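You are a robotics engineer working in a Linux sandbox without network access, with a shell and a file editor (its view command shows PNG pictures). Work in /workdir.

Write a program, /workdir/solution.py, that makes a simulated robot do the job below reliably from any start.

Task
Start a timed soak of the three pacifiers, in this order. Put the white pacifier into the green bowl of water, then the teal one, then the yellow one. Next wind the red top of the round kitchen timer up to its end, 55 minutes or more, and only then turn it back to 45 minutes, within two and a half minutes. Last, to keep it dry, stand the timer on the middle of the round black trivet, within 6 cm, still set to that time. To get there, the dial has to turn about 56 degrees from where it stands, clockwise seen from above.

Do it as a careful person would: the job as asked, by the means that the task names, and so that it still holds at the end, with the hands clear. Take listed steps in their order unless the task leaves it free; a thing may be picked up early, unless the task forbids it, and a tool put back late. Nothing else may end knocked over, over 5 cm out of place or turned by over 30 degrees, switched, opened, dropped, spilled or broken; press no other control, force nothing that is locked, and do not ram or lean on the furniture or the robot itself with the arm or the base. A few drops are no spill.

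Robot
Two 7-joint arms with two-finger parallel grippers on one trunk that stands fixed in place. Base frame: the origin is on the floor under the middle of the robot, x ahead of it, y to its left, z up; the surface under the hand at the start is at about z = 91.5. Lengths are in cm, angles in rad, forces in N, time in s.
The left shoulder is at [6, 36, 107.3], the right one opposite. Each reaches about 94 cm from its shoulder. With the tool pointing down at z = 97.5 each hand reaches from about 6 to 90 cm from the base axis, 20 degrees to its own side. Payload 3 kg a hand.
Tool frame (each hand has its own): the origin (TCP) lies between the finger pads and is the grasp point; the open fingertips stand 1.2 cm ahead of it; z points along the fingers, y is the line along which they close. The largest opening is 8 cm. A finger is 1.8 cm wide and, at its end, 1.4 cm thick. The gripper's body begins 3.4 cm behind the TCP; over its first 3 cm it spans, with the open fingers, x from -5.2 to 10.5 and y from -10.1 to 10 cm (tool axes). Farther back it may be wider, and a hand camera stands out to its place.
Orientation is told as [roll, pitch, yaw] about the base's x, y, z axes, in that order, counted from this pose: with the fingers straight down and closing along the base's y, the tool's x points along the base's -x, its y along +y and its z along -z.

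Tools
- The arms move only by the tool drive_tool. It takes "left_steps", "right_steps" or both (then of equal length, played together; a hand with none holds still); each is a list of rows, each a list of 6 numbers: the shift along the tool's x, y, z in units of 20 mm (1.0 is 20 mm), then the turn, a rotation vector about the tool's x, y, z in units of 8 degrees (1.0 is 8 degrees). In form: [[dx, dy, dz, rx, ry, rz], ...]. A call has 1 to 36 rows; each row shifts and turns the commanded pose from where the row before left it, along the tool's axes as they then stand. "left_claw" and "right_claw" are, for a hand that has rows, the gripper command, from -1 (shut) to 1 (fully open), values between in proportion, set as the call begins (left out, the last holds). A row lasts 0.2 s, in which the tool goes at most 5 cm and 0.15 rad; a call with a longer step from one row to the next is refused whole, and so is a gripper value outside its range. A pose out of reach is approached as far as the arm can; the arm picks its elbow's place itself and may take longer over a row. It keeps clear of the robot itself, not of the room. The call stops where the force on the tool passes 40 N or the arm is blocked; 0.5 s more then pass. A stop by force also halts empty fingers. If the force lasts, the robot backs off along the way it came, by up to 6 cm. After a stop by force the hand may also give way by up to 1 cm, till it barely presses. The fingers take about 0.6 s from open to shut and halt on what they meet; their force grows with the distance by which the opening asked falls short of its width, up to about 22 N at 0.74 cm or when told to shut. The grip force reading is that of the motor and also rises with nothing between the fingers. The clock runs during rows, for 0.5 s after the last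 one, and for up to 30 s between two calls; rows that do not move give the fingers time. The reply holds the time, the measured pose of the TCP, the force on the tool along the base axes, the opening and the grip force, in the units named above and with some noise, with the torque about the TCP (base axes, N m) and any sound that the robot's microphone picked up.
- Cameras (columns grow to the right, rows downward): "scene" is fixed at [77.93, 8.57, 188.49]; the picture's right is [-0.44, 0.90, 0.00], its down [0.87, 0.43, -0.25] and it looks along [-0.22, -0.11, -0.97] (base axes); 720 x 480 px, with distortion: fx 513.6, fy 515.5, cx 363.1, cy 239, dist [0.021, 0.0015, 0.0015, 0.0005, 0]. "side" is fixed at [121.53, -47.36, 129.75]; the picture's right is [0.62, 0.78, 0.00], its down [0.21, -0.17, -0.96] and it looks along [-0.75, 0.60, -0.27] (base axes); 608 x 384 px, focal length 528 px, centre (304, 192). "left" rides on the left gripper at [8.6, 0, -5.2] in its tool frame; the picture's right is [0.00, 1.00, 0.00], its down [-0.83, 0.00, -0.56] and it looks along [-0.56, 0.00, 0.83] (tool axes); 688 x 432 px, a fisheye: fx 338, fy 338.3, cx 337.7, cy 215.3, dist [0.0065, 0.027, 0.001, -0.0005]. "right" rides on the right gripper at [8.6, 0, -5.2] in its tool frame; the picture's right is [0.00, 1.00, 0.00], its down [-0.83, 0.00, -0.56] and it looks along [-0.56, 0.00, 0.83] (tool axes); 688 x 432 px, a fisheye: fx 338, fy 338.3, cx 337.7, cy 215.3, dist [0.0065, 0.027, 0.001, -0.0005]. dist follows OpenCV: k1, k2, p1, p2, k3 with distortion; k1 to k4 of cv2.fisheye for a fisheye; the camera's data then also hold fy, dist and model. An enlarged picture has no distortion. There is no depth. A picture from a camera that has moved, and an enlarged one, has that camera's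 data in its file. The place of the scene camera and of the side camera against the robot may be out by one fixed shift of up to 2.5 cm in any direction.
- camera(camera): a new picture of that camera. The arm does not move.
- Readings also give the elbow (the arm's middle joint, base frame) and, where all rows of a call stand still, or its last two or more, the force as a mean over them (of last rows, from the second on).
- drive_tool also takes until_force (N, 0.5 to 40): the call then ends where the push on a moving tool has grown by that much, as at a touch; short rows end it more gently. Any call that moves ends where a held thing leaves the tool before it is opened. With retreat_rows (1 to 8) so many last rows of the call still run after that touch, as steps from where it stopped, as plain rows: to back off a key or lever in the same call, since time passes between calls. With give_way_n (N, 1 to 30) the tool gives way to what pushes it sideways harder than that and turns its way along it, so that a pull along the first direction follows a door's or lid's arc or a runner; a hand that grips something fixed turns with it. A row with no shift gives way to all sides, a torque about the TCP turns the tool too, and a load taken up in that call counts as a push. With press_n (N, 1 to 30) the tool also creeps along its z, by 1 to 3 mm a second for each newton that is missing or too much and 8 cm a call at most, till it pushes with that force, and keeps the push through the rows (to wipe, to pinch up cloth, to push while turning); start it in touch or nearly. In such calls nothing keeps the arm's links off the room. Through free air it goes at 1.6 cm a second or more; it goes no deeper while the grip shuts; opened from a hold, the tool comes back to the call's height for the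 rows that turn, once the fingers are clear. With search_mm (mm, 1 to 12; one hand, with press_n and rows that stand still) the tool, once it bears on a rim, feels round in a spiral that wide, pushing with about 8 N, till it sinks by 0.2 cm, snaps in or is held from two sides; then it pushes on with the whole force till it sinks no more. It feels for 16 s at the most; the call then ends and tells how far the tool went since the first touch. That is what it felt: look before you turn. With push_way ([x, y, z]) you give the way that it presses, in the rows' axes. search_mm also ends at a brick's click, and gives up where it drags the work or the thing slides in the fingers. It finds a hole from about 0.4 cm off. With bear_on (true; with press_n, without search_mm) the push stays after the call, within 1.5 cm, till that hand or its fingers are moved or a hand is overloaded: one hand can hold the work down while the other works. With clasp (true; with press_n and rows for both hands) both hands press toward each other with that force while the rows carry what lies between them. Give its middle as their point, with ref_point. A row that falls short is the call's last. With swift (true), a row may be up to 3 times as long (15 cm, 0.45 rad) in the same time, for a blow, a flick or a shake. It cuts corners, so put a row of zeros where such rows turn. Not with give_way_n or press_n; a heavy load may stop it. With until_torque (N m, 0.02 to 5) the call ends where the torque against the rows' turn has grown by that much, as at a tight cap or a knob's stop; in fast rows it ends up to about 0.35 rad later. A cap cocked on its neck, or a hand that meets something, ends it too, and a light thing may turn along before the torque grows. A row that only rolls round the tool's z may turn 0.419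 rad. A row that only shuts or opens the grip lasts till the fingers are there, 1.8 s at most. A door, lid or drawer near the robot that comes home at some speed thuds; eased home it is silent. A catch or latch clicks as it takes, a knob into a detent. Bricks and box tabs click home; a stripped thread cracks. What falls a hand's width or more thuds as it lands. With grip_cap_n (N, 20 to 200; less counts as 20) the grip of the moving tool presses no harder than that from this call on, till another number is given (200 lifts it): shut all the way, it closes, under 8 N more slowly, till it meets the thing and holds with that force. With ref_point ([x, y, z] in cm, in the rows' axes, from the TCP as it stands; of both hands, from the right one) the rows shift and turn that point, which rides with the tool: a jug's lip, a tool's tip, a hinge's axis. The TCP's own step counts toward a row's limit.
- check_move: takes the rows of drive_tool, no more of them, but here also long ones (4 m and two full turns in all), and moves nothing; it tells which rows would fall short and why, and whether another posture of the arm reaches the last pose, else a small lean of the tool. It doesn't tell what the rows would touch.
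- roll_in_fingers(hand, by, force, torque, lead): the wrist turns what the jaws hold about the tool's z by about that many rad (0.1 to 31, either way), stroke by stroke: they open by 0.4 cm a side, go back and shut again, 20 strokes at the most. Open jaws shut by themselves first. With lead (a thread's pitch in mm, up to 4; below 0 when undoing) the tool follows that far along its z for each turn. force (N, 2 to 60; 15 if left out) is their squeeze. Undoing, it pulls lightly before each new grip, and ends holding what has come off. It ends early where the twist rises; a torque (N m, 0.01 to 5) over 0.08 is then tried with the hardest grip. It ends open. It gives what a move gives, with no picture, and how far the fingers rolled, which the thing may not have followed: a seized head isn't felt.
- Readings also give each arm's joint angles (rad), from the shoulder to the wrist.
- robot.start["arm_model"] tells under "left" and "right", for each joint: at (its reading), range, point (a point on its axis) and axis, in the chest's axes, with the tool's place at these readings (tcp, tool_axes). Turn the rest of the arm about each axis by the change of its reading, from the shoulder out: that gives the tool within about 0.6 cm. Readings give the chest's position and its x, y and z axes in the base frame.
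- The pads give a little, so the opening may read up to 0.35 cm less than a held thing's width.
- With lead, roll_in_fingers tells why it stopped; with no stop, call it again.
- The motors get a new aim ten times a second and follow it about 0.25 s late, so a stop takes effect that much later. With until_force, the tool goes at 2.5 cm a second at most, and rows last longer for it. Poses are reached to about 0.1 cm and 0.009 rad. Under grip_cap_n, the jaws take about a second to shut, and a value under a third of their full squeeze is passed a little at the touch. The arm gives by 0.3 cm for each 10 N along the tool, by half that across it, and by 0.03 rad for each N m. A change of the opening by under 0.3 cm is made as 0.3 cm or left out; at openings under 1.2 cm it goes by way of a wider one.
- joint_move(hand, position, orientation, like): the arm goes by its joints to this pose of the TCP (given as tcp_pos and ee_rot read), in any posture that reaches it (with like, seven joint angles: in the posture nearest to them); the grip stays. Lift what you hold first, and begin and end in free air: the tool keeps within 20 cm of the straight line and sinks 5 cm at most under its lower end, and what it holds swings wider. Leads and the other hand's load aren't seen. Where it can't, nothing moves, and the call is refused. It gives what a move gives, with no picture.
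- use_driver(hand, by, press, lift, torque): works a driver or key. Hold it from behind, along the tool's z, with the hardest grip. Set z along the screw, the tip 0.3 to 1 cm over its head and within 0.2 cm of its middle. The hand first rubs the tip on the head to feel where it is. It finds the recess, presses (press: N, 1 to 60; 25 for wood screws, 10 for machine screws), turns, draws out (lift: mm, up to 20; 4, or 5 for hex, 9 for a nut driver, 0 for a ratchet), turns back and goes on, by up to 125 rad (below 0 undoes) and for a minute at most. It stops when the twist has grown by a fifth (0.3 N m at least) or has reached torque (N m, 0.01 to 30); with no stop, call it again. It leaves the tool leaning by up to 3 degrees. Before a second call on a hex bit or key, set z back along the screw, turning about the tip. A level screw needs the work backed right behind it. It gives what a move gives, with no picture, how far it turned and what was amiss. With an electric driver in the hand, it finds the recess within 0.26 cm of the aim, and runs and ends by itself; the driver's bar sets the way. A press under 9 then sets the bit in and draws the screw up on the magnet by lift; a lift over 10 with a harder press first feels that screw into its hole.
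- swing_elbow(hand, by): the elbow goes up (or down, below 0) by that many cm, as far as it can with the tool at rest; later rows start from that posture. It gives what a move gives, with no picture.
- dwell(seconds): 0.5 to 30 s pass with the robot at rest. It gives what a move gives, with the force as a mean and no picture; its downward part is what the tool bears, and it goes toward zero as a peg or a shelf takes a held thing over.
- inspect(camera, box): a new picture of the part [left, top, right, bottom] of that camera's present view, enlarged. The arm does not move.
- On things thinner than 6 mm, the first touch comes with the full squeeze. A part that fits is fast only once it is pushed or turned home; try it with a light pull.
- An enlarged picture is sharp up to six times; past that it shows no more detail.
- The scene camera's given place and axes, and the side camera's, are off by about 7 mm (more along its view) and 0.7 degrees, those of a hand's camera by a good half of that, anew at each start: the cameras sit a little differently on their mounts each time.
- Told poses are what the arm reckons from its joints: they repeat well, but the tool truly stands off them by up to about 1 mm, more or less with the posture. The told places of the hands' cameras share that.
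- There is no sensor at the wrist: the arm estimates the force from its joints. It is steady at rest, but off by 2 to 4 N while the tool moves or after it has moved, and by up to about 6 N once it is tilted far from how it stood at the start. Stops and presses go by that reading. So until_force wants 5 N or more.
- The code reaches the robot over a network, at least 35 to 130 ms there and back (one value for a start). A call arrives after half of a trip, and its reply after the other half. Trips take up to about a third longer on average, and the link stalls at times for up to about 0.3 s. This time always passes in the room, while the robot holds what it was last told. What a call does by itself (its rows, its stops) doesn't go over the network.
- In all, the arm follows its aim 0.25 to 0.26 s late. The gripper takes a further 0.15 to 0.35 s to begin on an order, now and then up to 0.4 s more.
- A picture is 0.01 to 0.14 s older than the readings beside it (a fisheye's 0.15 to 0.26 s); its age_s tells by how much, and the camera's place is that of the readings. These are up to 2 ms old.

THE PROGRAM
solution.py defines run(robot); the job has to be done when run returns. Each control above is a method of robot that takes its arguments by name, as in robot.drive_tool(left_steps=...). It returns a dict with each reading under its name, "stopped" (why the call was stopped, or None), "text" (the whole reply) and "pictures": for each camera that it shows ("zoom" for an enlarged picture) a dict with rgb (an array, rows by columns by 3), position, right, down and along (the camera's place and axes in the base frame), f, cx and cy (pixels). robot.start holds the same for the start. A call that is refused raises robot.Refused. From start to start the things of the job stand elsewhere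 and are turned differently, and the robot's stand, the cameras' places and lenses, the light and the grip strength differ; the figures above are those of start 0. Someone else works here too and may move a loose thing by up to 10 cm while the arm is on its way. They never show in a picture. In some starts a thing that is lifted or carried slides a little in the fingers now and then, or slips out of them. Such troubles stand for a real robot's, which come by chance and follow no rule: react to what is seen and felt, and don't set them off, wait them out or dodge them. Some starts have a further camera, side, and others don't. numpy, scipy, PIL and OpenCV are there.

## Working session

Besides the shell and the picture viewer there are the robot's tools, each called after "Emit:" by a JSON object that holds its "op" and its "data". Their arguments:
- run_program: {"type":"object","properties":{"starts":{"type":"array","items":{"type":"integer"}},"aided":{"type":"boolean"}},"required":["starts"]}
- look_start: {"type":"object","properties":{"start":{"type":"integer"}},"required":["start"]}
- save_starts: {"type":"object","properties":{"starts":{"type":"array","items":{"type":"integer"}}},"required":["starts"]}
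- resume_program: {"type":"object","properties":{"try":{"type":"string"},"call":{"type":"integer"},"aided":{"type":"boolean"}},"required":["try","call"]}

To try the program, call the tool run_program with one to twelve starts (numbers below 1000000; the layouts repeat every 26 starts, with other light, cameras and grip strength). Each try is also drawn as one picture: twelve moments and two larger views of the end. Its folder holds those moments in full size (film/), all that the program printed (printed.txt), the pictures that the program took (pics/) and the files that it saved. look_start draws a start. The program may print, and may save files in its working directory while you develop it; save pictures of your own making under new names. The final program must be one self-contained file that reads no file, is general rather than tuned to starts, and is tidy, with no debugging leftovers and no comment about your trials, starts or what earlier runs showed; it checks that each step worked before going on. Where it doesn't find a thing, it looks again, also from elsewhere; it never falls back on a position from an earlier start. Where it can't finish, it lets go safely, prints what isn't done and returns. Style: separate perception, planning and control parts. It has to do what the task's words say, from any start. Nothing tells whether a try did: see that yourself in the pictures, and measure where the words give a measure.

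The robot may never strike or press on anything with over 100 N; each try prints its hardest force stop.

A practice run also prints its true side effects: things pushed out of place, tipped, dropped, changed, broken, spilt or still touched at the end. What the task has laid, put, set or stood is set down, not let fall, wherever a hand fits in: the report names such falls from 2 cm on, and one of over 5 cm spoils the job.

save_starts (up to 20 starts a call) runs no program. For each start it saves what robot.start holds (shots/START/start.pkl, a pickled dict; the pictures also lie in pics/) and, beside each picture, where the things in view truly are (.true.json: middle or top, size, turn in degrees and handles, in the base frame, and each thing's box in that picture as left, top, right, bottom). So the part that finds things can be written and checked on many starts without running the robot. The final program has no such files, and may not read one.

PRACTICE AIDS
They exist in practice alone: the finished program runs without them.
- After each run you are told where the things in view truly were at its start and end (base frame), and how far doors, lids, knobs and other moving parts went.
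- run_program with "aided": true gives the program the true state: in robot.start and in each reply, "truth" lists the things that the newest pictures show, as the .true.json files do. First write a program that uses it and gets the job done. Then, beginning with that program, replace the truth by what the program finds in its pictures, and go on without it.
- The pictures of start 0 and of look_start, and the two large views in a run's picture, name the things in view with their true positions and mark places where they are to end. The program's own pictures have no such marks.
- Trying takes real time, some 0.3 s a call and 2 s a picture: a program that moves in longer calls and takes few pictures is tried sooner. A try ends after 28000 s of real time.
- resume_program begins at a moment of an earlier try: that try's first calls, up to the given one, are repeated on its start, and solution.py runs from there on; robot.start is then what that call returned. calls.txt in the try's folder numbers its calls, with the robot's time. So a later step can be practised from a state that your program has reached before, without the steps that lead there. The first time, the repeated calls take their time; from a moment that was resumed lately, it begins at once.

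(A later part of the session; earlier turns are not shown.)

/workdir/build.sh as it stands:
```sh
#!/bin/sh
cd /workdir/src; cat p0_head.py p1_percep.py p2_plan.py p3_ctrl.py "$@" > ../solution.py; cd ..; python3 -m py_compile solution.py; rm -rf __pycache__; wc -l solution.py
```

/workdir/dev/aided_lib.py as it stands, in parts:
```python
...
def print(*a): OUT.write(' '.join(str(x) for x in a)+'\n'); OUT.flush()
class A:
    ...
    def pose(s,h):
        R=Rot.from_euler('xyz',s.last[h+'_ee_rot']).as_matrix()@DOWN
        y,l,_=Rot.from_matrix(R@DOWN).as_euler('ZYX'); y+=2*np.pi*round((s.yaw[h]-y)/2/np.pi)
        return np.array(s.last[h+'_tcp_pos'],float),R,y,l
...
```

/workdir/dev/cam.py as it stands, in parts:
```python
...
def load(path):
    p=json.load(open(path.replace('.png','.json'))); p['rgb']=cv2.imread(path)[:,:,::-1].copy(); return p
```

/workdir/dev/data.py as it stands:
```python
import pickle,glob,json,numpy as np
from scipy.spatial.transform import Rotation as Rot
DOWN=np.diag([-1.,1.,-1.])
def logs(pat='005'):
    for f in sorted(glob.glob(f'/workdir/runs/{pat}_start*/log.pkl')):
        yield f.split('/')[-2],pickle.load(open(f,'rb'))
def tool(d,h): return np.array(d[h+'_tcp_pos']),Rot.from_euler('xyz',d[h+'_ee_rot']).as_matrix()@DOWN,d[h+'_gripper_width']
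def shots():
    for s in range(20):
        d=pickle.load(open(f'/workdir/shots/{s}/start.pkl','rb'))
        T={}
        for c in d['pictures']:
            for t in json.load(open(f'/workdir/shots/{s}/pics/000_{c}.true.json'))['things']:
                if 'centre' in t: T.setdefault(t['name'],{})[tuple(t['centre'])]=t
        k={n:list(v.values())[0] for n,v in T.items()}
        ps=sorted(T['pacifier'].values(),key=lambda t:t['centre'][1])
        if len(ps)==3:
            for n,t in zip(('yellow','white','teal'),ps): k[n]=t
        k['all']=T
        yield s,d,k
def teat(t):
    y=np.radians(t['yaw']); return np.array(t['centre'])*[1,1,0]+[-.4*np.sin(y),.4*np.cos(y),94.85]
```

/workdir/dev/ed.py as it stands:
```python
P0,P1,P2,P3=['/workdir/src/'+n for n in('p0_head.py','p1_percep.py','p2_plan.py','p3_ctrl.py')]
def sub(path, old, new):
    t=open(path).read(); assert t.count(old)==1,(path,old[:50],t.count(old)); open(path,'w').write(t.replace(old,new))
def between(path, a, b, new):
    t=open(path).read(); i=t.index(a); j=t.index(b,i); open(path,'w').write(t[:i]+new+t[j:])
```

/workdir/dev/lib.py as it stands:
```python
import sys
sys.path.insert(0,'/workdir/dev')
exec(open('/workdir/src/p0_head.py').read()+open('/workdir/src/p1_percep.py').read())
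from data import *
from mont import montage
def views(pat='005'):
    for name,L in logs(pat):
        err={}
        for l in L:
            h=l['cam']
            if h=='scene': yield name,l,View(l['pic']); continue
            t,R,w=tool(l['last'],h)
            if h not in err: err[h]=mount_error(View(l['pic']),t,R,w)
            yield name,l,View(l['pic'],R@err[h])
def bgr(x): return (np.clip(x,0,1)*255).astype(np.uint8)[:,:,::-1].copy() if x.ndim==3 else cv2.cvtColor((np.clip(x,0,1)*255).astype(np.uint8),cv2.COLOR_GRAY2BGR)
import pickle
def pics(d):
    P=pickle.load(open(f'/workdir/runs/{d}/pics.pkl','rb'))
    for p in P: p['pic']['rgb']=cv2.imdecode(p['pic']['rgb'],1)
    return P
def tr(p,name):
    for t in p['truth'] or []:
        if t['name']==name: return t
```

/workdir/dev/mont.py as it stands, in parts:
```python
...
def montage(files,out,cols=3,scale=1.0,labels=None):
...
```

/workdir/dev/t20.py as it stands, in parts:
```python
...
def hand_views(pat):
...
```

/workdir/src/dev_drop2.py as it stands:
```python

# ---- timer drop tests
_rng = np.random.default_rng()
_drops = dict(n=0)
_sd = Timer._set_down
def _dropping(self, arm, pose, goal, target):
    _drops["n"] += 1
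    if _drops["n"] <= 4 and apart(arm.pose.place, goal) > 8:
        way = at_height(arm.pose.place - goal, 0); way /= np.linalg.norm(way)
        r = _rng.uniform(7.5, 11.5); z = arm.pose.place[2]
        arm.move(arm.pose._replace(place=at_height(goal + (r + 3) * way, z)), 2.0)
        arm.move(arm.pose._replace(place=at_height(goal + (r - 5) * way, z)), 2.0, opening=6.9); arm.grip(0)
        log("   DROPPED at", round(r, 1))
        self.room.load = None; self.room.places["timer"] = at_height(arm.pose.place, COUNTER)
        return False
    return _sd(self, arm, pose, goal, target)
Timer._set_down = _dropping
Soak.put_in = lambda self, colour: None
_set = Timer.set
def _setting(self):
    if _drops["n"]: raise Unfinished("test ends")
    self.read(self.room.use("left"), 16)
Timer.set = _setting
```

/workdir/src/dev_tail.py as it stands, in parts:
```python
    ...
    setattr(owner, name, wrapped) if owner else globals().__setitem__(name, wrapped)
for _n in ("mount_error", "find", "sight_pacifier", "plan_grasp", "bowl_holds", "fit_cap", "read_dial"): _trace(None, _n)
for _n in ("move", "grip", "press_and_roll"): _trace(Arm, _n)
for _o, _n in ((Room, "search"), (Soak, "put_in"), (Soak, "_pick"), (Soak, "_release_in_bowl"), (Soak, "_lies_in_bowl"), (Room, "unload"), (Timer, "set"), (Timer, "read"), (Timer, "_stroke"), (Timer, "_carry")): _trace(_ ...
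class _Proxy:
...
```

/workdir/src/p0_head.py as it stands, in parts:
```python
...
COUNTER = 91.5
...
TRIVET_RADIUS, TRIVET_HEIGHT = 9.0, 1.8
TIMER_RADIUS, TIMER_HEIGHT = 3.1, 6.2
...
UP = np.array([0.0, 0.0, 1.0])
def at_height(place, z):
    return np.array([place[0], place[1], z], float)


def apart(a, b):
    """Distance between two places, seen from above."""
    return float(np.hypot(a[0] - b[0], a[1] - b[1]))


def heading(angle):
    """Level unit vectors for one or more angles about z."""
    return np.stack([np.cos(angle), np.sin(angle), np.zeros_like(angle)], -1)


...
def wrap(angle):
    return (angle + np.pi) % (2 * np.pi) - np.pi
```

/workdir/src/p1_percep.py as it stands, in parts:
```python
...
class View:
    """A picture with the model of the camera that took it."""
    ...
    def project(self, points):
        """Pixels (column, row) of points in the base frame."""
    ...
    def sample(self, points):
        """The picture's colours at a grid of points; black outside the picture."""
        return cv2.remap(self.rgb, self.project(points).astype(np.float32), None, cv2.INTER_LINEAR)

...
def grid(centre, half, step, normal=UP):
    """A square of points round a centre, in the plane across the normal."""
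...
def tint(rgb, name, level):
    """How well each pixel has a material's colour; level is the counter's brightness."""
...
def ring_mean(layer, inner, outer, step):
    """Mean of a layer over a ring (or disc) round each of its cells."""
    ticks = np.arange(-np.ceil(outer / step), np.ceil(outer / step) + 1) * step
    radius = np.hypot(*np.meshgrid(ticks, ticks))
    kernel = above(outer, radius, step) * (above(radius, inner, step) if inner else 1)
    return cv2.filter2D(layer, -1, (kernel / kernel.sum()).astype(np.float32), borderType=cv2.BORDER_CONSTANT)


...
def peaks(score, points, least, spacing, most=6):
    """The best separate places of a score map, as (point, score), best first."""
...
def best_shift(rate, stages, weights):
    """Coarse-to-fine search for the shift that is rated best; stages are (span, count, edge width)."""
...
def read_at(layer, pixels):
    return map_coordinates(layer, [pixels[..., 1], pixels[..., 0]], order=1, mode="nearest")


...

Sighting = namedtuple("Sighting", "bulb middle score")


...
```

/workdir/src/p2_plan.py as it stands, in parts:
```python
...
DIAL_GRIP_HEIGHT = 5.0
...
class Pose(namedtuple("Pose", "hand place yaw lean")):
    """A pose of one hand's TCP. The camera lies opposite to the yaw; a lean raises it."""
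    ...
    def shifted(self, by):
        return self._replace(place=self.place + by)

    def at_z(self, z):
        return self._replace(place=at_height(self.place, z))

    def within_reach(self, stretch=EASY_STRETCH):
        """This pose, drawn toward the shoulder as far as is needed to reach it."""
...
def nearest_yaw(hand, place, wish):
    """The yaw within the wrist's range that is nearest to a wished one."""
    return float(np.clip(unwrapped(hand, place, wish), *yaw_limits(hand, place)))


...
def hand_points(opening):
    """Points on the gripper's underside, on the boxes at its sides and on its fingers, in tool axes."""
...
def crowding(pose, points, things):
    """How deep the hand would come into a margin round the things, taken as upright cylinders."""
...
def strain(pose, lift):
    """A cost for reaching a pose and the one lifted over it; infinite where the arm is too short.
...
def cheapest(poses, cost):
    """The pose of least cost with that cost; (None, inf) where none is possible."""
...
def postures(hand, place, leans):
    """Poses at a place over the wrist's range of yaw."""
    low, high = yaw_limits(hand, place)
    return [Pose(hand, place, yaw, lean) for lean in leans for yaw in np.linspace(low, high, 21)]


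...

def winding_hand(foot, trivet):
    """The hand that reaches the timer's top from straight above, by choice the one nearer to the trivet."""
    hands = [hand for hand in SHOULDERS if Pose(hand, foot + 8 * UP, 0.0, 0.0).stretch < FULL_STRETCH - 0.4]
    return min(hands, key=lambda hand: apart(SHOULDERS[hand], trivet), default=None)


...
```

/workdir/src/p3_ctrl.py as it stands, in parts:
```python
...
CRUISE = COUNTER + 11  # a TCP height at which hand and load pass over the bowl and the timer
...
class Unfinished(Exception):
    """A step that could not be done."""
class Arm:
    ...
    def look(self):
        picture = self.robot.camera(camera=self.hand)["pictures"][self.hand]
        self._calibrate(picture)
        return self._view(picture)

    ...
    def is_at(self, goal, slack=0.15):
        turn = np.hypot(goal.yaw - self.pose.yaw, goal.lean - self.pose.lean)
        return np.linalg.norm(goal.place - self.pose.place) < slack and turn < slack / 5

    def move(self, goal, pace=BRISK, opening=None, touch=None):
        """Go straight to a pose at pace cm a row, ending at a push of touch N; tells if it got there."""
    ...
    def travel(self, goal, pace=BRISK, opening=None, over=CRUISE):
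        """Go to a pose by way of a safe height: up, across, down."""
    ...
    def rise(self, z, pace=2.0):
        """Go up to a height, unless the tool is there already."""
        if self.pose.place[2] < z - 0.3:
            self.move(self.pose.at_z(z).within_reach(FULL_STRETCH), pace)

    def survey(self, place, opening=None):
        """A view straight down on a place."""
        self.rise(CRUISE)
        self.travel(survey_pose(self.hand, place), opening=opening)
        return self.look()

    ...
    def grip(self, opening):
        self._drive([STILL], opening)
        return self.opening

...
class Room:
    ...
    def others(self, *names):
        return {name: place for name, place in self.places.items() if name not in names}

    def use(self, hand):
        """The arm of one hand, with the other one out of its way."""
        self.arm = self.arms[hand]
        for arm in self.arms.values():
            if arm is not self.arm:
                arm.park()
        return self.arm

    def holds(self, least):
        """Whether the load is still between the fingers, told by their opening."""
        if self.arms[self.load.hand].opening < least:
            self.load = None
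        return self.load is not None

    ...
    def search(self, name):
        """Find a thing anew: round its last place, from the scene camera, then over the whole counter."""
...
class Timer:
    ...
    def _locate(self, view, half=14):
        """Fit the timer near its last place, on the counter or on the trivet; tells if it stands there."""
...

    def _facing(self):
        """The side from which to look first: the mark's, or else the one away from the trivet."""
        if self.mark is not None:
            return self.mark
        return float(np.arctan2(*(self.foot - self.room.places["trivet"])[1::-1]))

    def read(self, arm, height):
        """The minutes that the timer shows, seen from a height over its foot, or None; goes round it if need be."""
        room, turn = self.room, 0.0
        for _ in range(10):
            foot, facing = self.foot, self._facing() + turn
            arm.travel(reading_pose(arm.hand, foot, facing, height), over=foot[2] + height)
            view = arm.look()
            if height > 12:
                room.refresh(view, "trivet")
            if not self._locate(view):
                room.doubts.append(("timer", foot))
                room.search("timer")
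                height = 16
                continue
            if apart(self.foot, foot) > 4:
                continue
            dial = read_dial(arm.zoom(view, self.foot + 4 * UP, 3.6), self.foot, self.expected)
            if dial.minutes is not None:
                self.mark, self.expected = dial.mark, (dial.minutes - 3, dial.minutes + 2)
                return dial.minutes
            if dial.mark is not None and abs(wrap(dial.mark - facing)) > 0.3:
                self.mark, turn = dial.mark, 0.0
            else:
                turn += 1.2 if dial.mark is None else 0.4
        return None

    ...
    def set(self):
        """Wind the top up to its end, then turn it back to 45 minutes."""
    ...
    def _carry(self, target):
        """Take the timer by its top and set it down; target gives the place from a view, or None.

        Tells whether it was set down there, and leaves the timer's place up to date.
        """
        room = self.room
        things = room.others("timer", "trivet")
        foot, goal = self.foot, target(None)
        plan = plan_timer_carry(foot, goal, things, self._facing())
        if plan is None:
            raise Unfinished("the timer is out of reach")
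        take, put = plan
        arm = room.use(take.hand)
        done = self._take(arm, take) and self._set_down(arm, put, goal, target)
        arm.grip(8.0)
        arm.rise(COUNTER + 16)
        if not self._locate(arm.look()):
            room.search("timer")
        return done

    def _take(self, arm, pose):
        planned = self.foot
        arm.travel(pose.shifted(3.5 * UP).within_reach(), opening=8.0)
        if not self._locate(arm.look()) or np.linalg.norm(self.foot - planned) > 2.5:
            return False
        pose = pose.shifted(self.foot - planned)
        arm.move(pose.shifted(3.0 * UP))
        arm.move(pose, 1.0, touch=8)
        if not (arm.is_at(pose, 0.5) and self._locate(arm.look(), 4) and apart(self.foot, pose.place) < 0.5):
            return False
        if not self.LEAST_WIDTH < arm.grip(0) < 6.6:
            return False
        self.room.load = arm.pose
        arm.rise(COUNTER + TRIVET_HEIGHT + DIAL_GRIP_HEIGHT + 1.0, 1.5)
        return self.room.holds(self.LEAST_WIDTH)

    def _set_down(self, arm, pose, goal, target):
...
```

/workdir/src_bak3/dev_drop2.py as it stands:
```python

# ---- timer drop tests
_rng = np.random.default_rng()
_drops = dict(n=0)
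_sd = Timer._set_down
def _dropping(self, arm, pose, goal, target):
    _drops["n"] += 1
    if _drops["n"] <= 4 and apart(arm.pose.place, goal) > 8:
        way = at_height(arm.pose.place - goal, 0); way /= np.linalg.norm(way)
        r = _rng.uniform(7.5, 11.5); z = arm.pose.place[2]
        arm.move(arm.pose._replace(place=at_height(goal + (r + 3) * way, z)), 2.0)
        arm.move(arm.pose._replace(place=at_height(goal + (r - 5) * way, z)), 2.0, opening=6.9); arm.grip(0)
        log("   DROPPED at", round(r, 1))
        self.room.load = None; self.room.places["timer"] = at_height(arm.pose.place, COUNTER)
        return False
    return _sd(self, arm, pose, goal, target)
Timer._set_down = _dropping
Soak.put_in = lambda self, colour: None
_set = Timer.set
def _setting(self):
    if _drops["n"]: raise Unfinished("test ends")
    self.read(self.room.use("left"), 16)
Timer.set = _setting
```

```bash
cd /workdir; for d in runs/0{06,07,08,09,10,11,12,13,15,16,18,19}_start*; do [ -f $d/log.txt ] && grep -H -B3 -A3 "left the tool" $d/log.txt | cut -c1-210; done 2>/dev/null | grep -v "_start.*DROP" | head -70
```

```text
runs/008_start5/log.txt-89.5 move right [ 63.9 -23.   97.4] 2.86 0.2 err [-0.05  0.03 -0.05] -0.0 F [-2.7, 0.8, -1.0] w 4.03 st 47.9 q7 -2.491
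runs/008_start5/log.txt-90.5 move right [ 63.9 -23.   94.8] 2.86 0.2 err [-0.03 -0.03  0.03] -0.0 F [-2.9, -1.0, -0.2] w 4.03 st 47.5 q7 -2.492
runs/008_start5/log.txt-91.5 grip 2.1 2.12 0.0 [-2.4, -1.1, -0.5]
runs/008_start5/log.txt:   !! ['stopped in row 1 (right hand): the held thing left the tool; the commanded pose is now the measured one']
runs/008_start5/log.txt-93.9 grip 1.25 1.3 0.4 [-1.5, -0.1, 0.3]
runs/008_start5/log.txt:GRIP width 0.2 -0.3 0 1.3 0.4 [-1.5, -0.1, 0.3] stopped in row 1 (right hand): the held thing left the tool; [64.1, -23.5, 93.6] -24.0 1
runs/008_start5/log.txt-95.0 grip 4 4.0 0.2 [-1.6, -0.2, 0.2]
runs/008_start5/log.txt-96.5 move right [ 63.8 -23.2  97.6] 3.36 0.2 err [ 0.07 -0.    0.08] 0.002 F [-1.0, 0.8, -0.6] w 4.0 st 47.3 q7 -3.124
runs/008_start5/log.txt-97.5 move right [ 63.8 -23.2  95.1] 3.36 0.2 err [ 0.02 -0.03 -0.03] 0.002 F [-2.4, 0.9, -1.2] w 4.0 st 46.9 q7 -3.117
runs/008_start5/log.txt-98.7 grip 2.1 2.09 0.0 [-2.4, 0.9, -0.8]
runs/008_start5/log.txt:   !! ['stopped in row 1 (right hand): the held thing left the tool; the commanded pose is now the measured one']
runs/008_start5/log.txt-100.9 grip 1.25 0.97 30.9 [-3.0, 0.8, -0.5]
runs/008_start5/log.txt:GRIP width 0.2 0 -0.3 0.97 30.9 [-3.0, 0.8, -0.5] stopped in row 1 (right hand): the held thing left the tool; [64.1, -23.5, 93.6] 0.0 1
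runs/008_start5/log.txt-102.2 grip 4 4.0 0.1 [-2.5, 1.0, -1.1]
runs/008_start5/log.txt-103.1 move right [ 64.1 -23.1  97.6] 3.36 0.45 err [ 0.01  0.05 -0.04] 0.001 F [-2.7, 1.1, -0.2] w 4.0 st 42.8 q7 -3.108
runs/008_start5/log.txt-104.1 move right [ 64.1 -23.1  95.1] 3.36 0.45 err [0.   0.04 0.01] 0.002 F [-2.9, 0.9, -0.3] w 4.0 st 42.6 q7 -3.084
runs/008_start5/log.txt-105.1 grip 2.1 2.09 0.2 [-3.1, 0.5, -0.3]
runs/008_start5/log.txt:   !! ['stopped in row 1 (right hand): the held thing left the tool; the commanded pose is now the measured one']
runs/008_start5/log.txt-107.0 grip 1.25 0.97 31.0 [-3.3, 0.8, -0.3]
runs/008_start5/log.txt:GRIP width 0.45 0 0 0.97 31.0 [-3.3, 0.8, -0.3] stopped in row 1 (right hand): the held thing left the tool; [64.1, -23.6, 93.6] 1.0 0
runs/008_start5/log.txt-108.3 grip 4 4.03 0.1 [-3.1, 0.8, -0.1]
runs/008_start5/log.txt-109.3 move right [ 64.1 -23.2  97.6] 3.36 0.2 err [-0.02 -0.02 -0.  ] 0.004 F [-0.7, 1.7, -0.2] w 4.03 st 47.6 q7 -3.115
runs/008_start5/log.txt-110.2 move right [ 64.1 -23.2  95.1] 3.36 0.2 err [-0.05  0.   -0.01] -0.007 F [-2.0, 0.3, 0.5] w 4.03 st 47.2 q7 -3.107
runs/010_start42/log.txt-   pic30 call98 left 
runs/010_start42/log.txt-119.7 fit_cap [67.88 6.41 91.50] -> ([68.07 7.10 91.50], 0.79)
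runs/010_start42/log.txt-121.6 grip l 0 -> 6.09
runs/010_start42/log.txt:   STOP call 101 stopped in row 5 (left hand): the held thing left the tool; the comman [-0.1, 1.4, -0.3] [-1.6, 1.8, -0.5]
runs/010_start42/log.txt-124.7 move l <l [67.86 25.55 100.12] y1.66 l0.00> 2.00 None -> False at <l [67.93 14.65 100.15] y1.50 l-0.00> w0.0
runs/010_start42/log.txt-126.0 grip l 8.00 -> 7.99
runs/010_start42/log.txt-   pic31 call104 left 
runs/016_start36/log.txt-   pic23 call92 left  pac[85.2, -13.8, 94.6]t48 pac[87.2, -11.4, 94.7]t43 pac[87.6, -16.4, 94.7]t15
runs/016_start36/log.txt-128.1 fit_cap [68.02 1.25 91.50] -> ([68.19 2.05 91.50], 0.71)
runs/016_start36/log.txt-129.8 grip l 0 -> 6.11
runs/016_start36/log.txt:   STOP call 94 stopped in row 4 (left hand): the held thing left the tool; the comman [0.4, -0.3, -0.5] [1.2, -0.3, -0.4]
runs/016_start36/log.txt-131.2 move l <l [68.19 2.02 100.10] y1.33 l0.00> 1.50 -> False at <l [68.18 2.02 100.12] y1.33 l0.00> w5.1
runs/016_start36/log.txt-135.5 grip l 8.00 -> 7.98
runs/016_start36/log.txt-   pic24 call98 left  pac[85.2, -13.8, 94.6]t48 pac[87.2, -11.4, 94.7]t43 pac[87.6, -16.4, 94.7]t15
--
runs/016_start36/log.txt-   pic27 call109 left  pac[85.2, -13.8, 94.6]t48 pac[87.2, -11.4, 94.7]t43 pac[87.6, -16.4, 94.7]t15
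runs/016_start36/log.txt-160.9 fit_cap [69.05 1.22 91.50] -> ([69.19 1.96 91.50], 0.76)
runs/016_start36/log.txt-162.7 grip l 0 -> 6.08
runs/016_start36/log.txt:   STOP call 111 stopped in row 4 (left hand): the held thing left the tool; the comman [1.5, -0.4, -0.7] [2.1, -1.3, -1.6]
runs/016_start36/log.txt-164.3 move l <l [69.16 1.89 100.10] y1.34 l0.01> 1.50 -> False at <l [69.13 1.90 100.00] y1.34 l0.01> w4.06
runs/016_start36/log.txt-165.8 grip l 8.00 -> 8.01
runs/016_start36/log.txt-   pic28 call114 left  pac[85.2, -13.8, 94.6]t48 pac[87.2, -11.4, 94.7]t43 pac[87.6, -16.4, 94.7]t15
runs/016_start65/log.txt-   pic25 call95 left  pac[74.7, -11.4, 94.4]t67 pac[78.0, -12.1, 94.5]t55 pac[76.1, -15.2, 94.7]t29
runs/016_start65/log.txt-130.4 fit_cap [67.90 1.37 91.50] -> ([68.05 2.06 91.50], 0.77)
runs/016_start65/log.txt-132.2 grip l 0 -> 6.11
runs/016_start65/log.txt:   STOP call 98 stopped in row 6 (left hand): the held thing left the tool; the comman [1.0, -0.4, 0.7] [1.3, -2.9, 1.7]
runs/016_start65/log.txt-135.1 move l <l [67.69 20.27 100.11] y1.58 l0.00> 2.00 None -> False at <l [67.75 11.30 100.05] y1.46 l0.00> w3.28
runs/016_start65/log.txt-136.6 grip l 8.00 -> 8.01
runs/016_start65/log.txt-   pic26 call101 left  pac[74.7, -11.4, 94.4]t67 pac[78.0, -12.1, 94.5]t55 pac[76.1, -15.2, 94.7]t29
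runs/018_start11/log.txt-   pic31 call118 left  
runs/018_start11/log.txt-317.0 fit_cap [68.82 11.36 91.50] -> ([68.93 11.87 91.50], 0.86)
runs/018_start11/log.txt-318.8 grip l 0 -> 6.13
runs/018_start11/log.txt:   STOP call 121 stopped in row 5 (left hand): the held thing left the tool; the comman [-0.1, 0.9, -0.8] [0.6, -1.0, 0.2]
runs/018_start11/log.txt-321.7 move l <l [63.30 25.31 100.11] y1.65 l0.00> 2.00 None -> False at <l [65.49 20.00 100.03] y1.57 l-0.00> w1.94 [0.098, 0.279, 0.18, 1.892, -0.061, 0.983, 1.878]
runs/018_start11/log.txt-323.1 grip l 8.00 -> 8.00
runs/018_start11/log.txt-   pic32 call124 left  kit[67.1, 15.9, 94.2]t25
runs/018_start8/log.txt-103.2 fit_cap [67.81 1.26 91.50] -> ([68.00 1.95 91.50], 0.68)
runs/018_start8/log.txt-103.2 fit_cap [67.21 -0.99 93.30] -> ([66.70 -2.43 93.30], 0.24)
runs/018_start8/log.txt-105.0 grip l 0 -> 6.12
runs/018_start8/log.txt:   STOP call 73 stopped in row 15 (left hand): the held thing left the tool; the comma [0.7, 1.4, 0.0] [-1.3, -1.7, -0.6]
runs/018_start8/log.txt-109.9 move l <l [77.89 1.66 100.07] y-3.85 l0.10> 2.00 None -> False at <l [71.57 1.91 100.08] y-0.56 l0.10> w0.0 [0.161, 0.845, 0.552, 1.058, -0.403, 1.436, 0.091]
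runs/018_start8/log.txt-111.5 grip l 8.00 -> 7.96
runs/018_start8/log.txt-   pic17 call76 left  
```

```bash
cd /workdir/dev; cat > t42.py <<'EOF'
from t20 import *
L=[];N=[]
for pat in ('017','020','015','016'):
  for d,i,p,v,t,w in hand_views(pat):
    k=tr(p,'kitchen timer'); dl=tr(p,'dial')
    q=dict(p['pic']); 
    if k and dl and k['tilt']>60 and k['centre'][2]>90:
        c=np.array(k['centre']); u=np.array(dl['centre'])-c; u/=np.linalg.norm(u)
        if apart(c,v.origin)<22: L.append((d,i,c+1.4*u,np.arctan2(u[1],u[0]),q,v.origin-np.array(q['position'])))
    elif k and v.origin[2]>115 and apart(k['centre'],v.origin)<25 and not 5.6<w<6.6:
        N.append((d,i,np.array(k['centre']),k['tilt'],q,v.origin-np.array(q['position'])))
seen=set();L2=[]
for x in L:
    key=(x[0],tuple(np.round((np.array(x[4]['position'])-x[2])/2)))
    if key not in seen: seen.add(key); L2.append(x)
pickle.dump((L2,N),open('L.pkl','wb')); print(len(L2),len(N))
ims=[];lab=[]
for d,i,c,a,q,e in L2:
    v=View(q,e)
    if v.origin[2]<115 or apart(c,v.origin)>14: continue
    ims.append(bgr(v.sample(grid(at_height(c,COUNTER+5),6,.075)))); lab.append(f"{d[2:3]}{d[9:]} {i} d{apart(c,v.origin):.0f} h{v.origin[2]-COUNTER:.0f}")
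montage(ims[:28],'m1.png',7,1.0,lab)
EOF
python3 t42.py
```

```text
64 27
```

View /workdir/dev/m1.png

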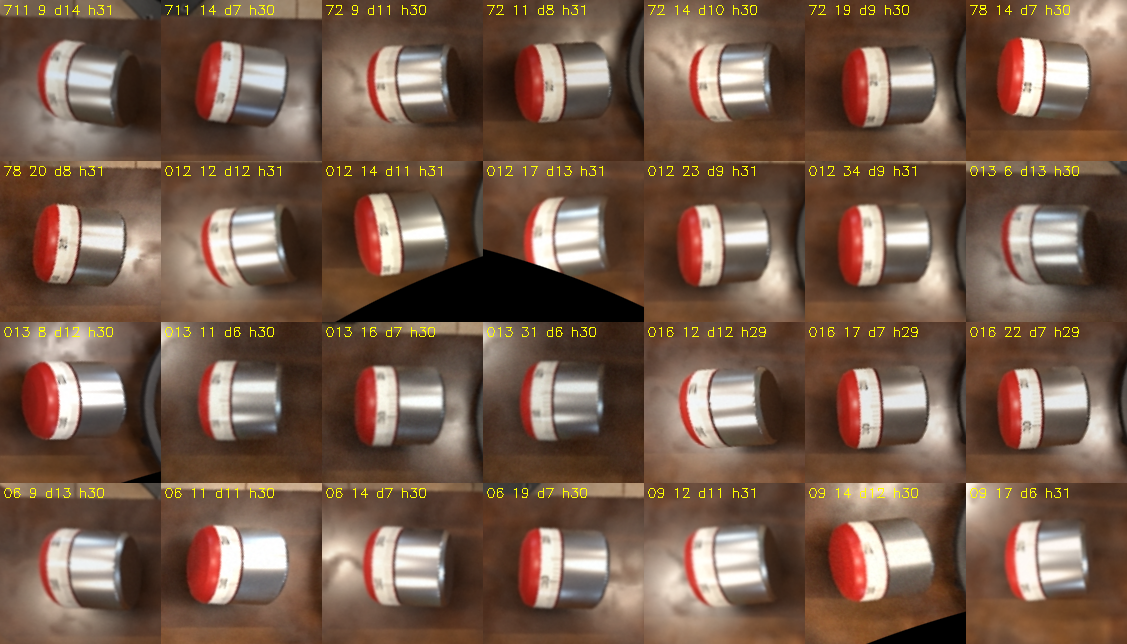

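```bash
cd /workdir/dev; cat > t43.py <<'EOF'
from lib import *
import time
Lying = namedtuple("Lying", "foot way")

def find_lying(view, near, half):
    """The timer on its side, as the middle of its foot and the way its top points; None where it isn't seen so."""
    step = 0.2
    points = grid(at_height(near, COUNTER + 5), half, step)
    blobs = ring_mean(tint(view.sample(points), "red", view.level), 0, 1.5, step)
    red, white = (cv2.GaussianBlur(tint(view.rgb, name, view.level), (0, 0), 1.2) for name in ("red", "white"))
    arc = np.linspace(-1.3, 1.3, 13)

    def band(height, radius=TIMER_RADIUS):
        return np.stack([np.full_like(arc, height - 5.3), radius * np.sin(arc), radius * np.cos(arc)], -1)

    flanks = np.array([(along, side, 0.0) for along in (-0.2, 0.1) for side in (-3.45, 3.45)])
    best, most = None, 0.0
    for blob, _ in peaks(blobs, points, 0.2, 4.0, 3):
        def rate(shifts, _):
            def mean(layer, model):
                ways = shifts[:, 2:]
                return read_at(layer, view.project(
                    at_height(blob, COUNTER + TIMER_RADIUS) + (shifts * [1, 1, 0])[:, None] + model[:, 2:] * UP
                    + model[:, :1] * heading(ways) + model[:, 1:2] * heading(ways + np.pi / 2))).mean(1)

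            return (mean(red, band(5.25)) * (mean(white, band(4.75)) + mean(white, band(3.9))) / 2
                    - mean(red, band(4.4)) - mean(red, band(2.5)) - 0.5 * mean(red, flanks))

        shift, score = best_shift(rate, ((2.4, 25, 0), (0.3, 11, 0), (0.06, 5, 0)), (1, 1, np.pi / 2.4))
        if score > most:
            foot = at_height(blob + shift, COUNTER + TIMER_RADIUS) - 5.3 * heading(shift[2])
            best, most = Lying(foot, float(shift[2])), score
    return best, most
if __name__=='__main__':
    L,N=pickle.load(open('L.pkl','rb'))
    t0=time.time()
    for d,i,c,a,q,e in L:
        v=View(q,e); r,s=find_lying(v,c+[4,3,0],20)
        off=v.origin-c; u=heading(a); w=heading(a+np.pi/2)
        if r is None: print(d,i,'none','cam %.0f %.0f %.0f'%(off@u,off@w,off[2])); continue
        er=r.foot+3.1*heading(r.way)-c
        print(d,i,'s%.2f along %.2f across %.2f ang %.0f'%(s,er@u,er@w,np.degrees(wrap(r.way-a))),'cam %.0f %.0f %.0f'%(off@u,off@w,off[2]))
    print((time.time()-t0)/len(L))
    print(sorted([(round(find_lying(View(q,e),c,20)[1],2),t) for d,i,c,t,q,e in N])[::-1])
EOF
python3 t43.py
```

```text
017_start11 8 none cam -5 -1 18
017_start11 9 s0.68 along 0.07 across -0.09 ang 3 cam -13 5 28
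017_start11 11 s0.81 along 0.16 across 0.39 ang -3 cam 16 6 27
017_start11 12 s0.73 along 0.02 across -0.01 ang -1 cam 12 0 11
017_start11 13 s0.90 along -0.06 across -0.13 ang 1 cam 12 0 18
017_start11 14 s0.90 along -0.04 across 0.04 ang -1 cam 5 6 27
017_start2 8 none cam -4 -3 18
017_start2 9 s0.64 along -0.44 across 0.13 ang 1 cam -10 4 27
017_start2 11 s0.85 along -0.11 across 0.03 ang 1 cam 8 -0 28
017_start2 14 s0.66 along -0.44 across -0.00 ang -4 cam -9 1 27
017_start2 17 s0.45 along -0.10 across -0.03 ang 3 cam 14 -2 10
017_start2 18 s0.77 along -0.07 across 0.11 ang 1 cam 14 -2 18
017_start2 19 s0.88 along -0.35 across 0.26 ang -2 cam 7 4 27
017_start8 11 none cam -7 -2 18
017_start8 12 s0.59 along -0.04 across 0.28 ang 8 cam -15 3 28
017_start8 14 s0.86 along 0.09 across -0.08 ang 1 cam 7 -2 27
017_start8 15 s0.21 along -0.66 across 1.95 ang -29 cam 6 19 27
017_start8 17 s0.51 along 0.19 across 0.15 ang -1 cam 15 -1 11
017_start8 18 s0.29 along 0.10 across 0.28 ang -5 cam 13 -2 7
017_start8 19 s0.82 along -0.04 across -0.02 ang 2 cam 13 -2 18
017_start8 20 s0.87 along -0.04 across 0.23 ang -1 cam 6 4 28
020_start12 11 none cam -4 -1 18
020_start12 12 s0.68 along -0.10 across 0.35 ang 7 cam -11 6 28
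020_start12 14 s0.82 along -0.03 across -0.33 ang 0 cam 6 -9 28
020_start12 15 s0.76 along -0.03 across 0.18 ang -1 cam 9 11 28
020_start12 17 s0.56 along 1.15 across 3.36 ang -36 cam -11 -7 28
020_start12 18 s0.75 along 0.09 across 0.32 ang 5 cam -9 13 28
020_start12 20 s0.47 along -0.14 across 0.10 ang -2 cam 12 5 12
020_start12 21 s0.19 along 0.65 across -2.80 ang 82 cam 10 6 8
020_start12 22 s0.85 along -0.02 across 0.08 ang -1 cam 10 6 19
020_start12 23 s0.89 along 0.02 across -0.04 ang 1 cam 7 5 28
020_start12 34 s0.89 along -0.01 across -0.01 ang 0 cam 7 5 28
020_start13 5 none cam -5 -1 18
020_start13 6 s0.66 along 0.28 across 0.17 ang 9 cam -11 6 27
020_start13 8 s0.90 along 0.18 across -0.17 ang 0 cam 12 -3 27
020_start13 11 s0.84 along 0.19 across -0.06 ang -2 cam -5 -2 27
020_start13 12 none cam -5 18 27
020_start13 14 s0.66 along 0.16 across -0.24 ang 0 cam 11 -3 11
020_start13 15 s0.89 along 0.13 across -0.30 ang 0 cam 11 -3 18
020_start13 16 s0.91 along 0.17 across 0.04 ang -2 cam 6 4 27
020_start13 31 s0.81 along 0.21 across -0.05 ang -2 cam -5 -2 27
020_start16 11 none cam -5 -1 17
020_start16 12 s0.69 along 0.17 across 0.14 ang 1 cam -11 5 26
020_start16 14 s0.78 along -0.02 across -0.11 ang 3 cam 17 -5 27
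020_start16 15 s0.64 along -0.23 across 0.04 ang 1 cam 11 -2 10
020_start16 16 s0.90 along -0.02 across -0.10 ang 3 cam 11 -2 17
020_start16 17 s0.90 along 0.17 across 0.12 ang 1 cam 6 4 26
020_start16 22 s0.91 along 0.19 across 0.15 ang 1 cam 6 4 26
020_start6 8 none cam -5 -1 18
020_start6 9 s0.68 along -0.03 across 0.24 ang 6 cam -12 5 27
020_start6 11 s0.92 along 0.07 across 0.00 ang -0 cam 11 3 27
020_start6 14 s0.78 along -0.06 across 0.17 ang 2 cam -7 2 27
020_start6 17 s0.73 along -0.22 across -0.02 ang -0 cam 10 -2 11
020_start6 18 s0.90 along -0.03 across -0.12 ang 2 cam 10 -2 18
020_start6 19 s0.92 along -0.06 across 0.19 ang -0 cam 5 5 27
020_start9 11 none cam -3 -2 18
020_start9 12 s0.74 along -0.06 across 0.01 ang 3 cam -9 6 28
020_start9 14 s0.88 along 0.02 across -0.25 ang 1 cam 11 -6 27
020_start9 15 s0.67 along 0.10 across 0.99 ang -12 cam 14 14 27
020_start9 17 s0.79 along 0.01 across -0.21 ang -3 cam -6 -3 28
020_start9 18 s0.21 along -0.47 across 3.80 ang 7 cam -4 17 28
020_start9 20 s0.65 along 0.08 across -0.27 ang 1 cam 11 -4 11
020_start9 21 s0.87 along 0.06 across -0.24 ang 1 cam 11 -4 18
020_start9 22 s0.92 along 0.04 across 0.17 ang -3 cam 6 4 28
0.25148676708340645
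[(0.53, 0), (0.52, 0), (0.49, 0), (0.45, 0), (0.45, 0), (0.44, 0), (0.39, 0), (0.34, 0), (0.28, 0), (0.28, 0), (0.23, 0), (0.22, 0), (0.2, 0), (0.2, 0), (0.19, 0), (0.19, 0), (0.18, 0), (0.18, 0), (0.13, 0), (0.13, 0), (0.12, 0), (0.09, 0), (0.08, 0), (0.0, 90), (0.0, 90), (0.0, 90), (0.0, 90)]
```

```bash
cd /workdir/dev; cat > e42.py <<'EOF'
from ed import *
sub(P1,'''Sighting = namedtuple("Sighting", "bulb middle score")
''','''def find_toppled(view, near, half):
    """The timer on its side, as its middle and the way its top points, or None: a red band beside a white one."""
    step = 0.2
    points = grid(at_height(near, COUNTER + 5), half, step)
    blobs = ring_mean(tint(view.sample(points), "red", view.level), 0, 1.5, step)
    red, white = (cv2.GaussianBlur(tint(view.rgb, name, view.level), (0, 0), 1.2) for name in ("red", "white"))
    arc = np.linspace(-1.3, 1.3, 13)
    flanks = np.array([(along, side, 0.0) for along in (-0.2, 0.1) for side in (-3.45, 3.45)])

    def band(along):
        return np.stack([np.full_like(arc, along), TIMER_RADIUS * np.sin(arc), TIMER_RADIUS * np.cos(arc)], -1)

    def fit(cap):
        def rate(shifts, _):
            """Each shift is x, y and the way; the model's points are along, across and up from the cap."""
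            def mean(layer, model):
                ways, centres = shifts[:, 2:], cap + shifts[:, None] * [1, 1, 0]
                return read_at(layer, view.project(centres + model[:, :1] * heading(ways) + model[:, 2:] * UP
                                                   + model[:, 1:2] * heading(ways + np.pi / 2))).mean(1)

            return (mean(red, band(0.0)) * (mean(white, band(-0.5)) + mean(white, band(-1.35))) / 2
                    - mean(red, band(-0.85)) - mean(red, band(-2.75)) - 0.5 * mean(red, flanks))

        shift, score = best_shift(rate, ((2.4, 25, 0), (0.3, 11, 0), (0.06, 5, 0)), (1, 1, np.pi / 2.4))
        return score, at_height(cap + shift, cap[2]) - 2.15 * heading(shift[2]), float(shift[2])

    fits = [fit(at_height(blob, COUNTER + TIMER_RADIUS)) for blob, _ in peaks(blobs, points, 0.2, 4.0, 3)]
    score, *toppled = max(fits, key=lambda each: each[0], default=(0.0,))
    return toppled if score > 0.45 else None


Sighting = namedtuple("Sighting", "bulb middle score")
''')
sub(P2,'''def winding_hand(foot, trivet):''','''def plan_righting(middle, way, things):
    """The poses to take the toppled timer across its top and to set it down there, so near upright that it settles."""
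    points = hand_points(8.0)
    aim = middle + 1.3 * heading(way) + 0.4 * UP

    def cost(pose, wish):
        return strain(pose, 4.5) + 2 * crowding(pose, points, things) + 0.3 * abs(wrap(pose.yaw - wish))

    takes = [Pose(hand, aim, nearest_yaw(hand, aim, way + np.pi), lean)
             for hand in SHOULDERS for lean in (-0.45, -0.3, -0.15)]
    take, _ = cheapest([pose for pose in takes if abs(wrap(pose.yaw - way - np.pi)) < 0.2],
                       lambda pose: cost(pose, way + np.pi) + 3 * pose.lean)
    if take is None:
        return None
    put, _ = cheapest(postures(take.hand, at_height(middle, COUNTER + 5.4), [take.lean + 1.2]),
                      lambda pose: cost(pose, take.yaw) + 0.1 * abs(pose.yaw - take.yaw))
    return put and (take, put)


def winding_hand(foot, trivet):''')
sub(P3,'''    def _facing(self):''','''    def _find_again(self):
        """Find the timer after it was lost from view, and right it where it has toppled."""
        room, near = self.room, self.foot
        for _ in range(6):
            view = room.arm.survey(near)
            toppled = find_toppled(view, near, 20)
            if toppled is None:
                if self._locate(view):
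                    return
                break
            middle, way = toppled
            room.places["timer"] = at_height(middle, COUNTER)
            if apart(middle, near) < 2.5:
                self._right(middle, way)
            near = middle
        room.search("timer")

    def _right(self, middle, way):
        """Take the toppled timer, tip it up and set it down again."""
        room = self.room
        plan = plan_righting(middle, way, room.others("timer"))
        if plan is None:
            raise Unfinished("the timer has toppled out of reach")
        take, put = plan
        arm = room.use(take.hand)
        arm.travel(take.at_z(CRUISE).within_reach(), opening=8.0)
        arm.move(take, 1.0, touch=8)
        if arm.is_at(take, 0.6) and self._hold(arm, COUNTER + 8):
            arm.move(put.at_z(COUNTER + 8), 2.0)
            arm.move(put.shifted(-1.0 * UP), 0.4, touch=5)
        arm.grip(8.0)
        room.load = self.mark = None

    def _hold(self, arm, height):
        """Shut the fingers on the top and lift to a height; tells if the timer came along."""
        if not self.LEAST_WIDTH < arm.grip(0) < 6.6:
            return False
        self.room.load = arm.pose
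        arm.rise(height, 1.5)
        return self.room.holds(self.LEAST_WIDTH)

    def _facing(self):''')
sub(P3,'''                room.doubts.append(("timer", foot))
                room.search("timer")
''','''                room.doubts.append(("timer", foot))
                self._find_again()
''')
sub(P3,'''        if not self._locate(arm.look()):
            room.search("timer")
''','''        if not self._locate(arm.look()):
            self._find_again()
''')
sub(P3,'''        if not (arm.is_at(pose, 0.5) and self._locate(arm.look(), 4) and apart(self.foot, pose.place) < 0.5):
            return False
        if not self.LEAST_WIDTH < arm.grip(0) < 6.6:
            return False
        self.room.load = arm.pose
        arm.rise(COUNTER + TRIVET_HEIGHT + DIAL_GRIP_HEIGHT + 1.0, 1.5)
        return self.room.holds(self.LEAST_WIDTH)
''','''        return (arm.is_at(pose, 0.5) and self._locate(arm.look(), 4) and apart(self.foot, pose.place) < 0.5
                and self._hold(arm, COUNTER + TRIVET_HEIGHT + DIAL_GRIP_HEIGHT + 1.5))
''')
sub('/workdir/src/dev_tail.py','"fit_cap", "read_dial")','"fit_cap", "read_dial", "find_toppled", "plan_righting")')
sub('/workdir/src/dev_tail.py','(Timer, "_carry"))','(Timer, "_carry"), (Timer, "_find_again"), (Timer, "_right"))')
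EOF
python3 e42.py; cd ..; sed -i 's/_drops\["n"\] <= 4 and/_drops["n"] <= 3 and/; s/r = _rng.uniform(7.5, 11.5)/r = _rng.uniform(7.5, 10.0)/' src/dev_drop2.py; ./build.sh dev_tail.py dev_drop2.py
```

```text
1397 solution.py
```

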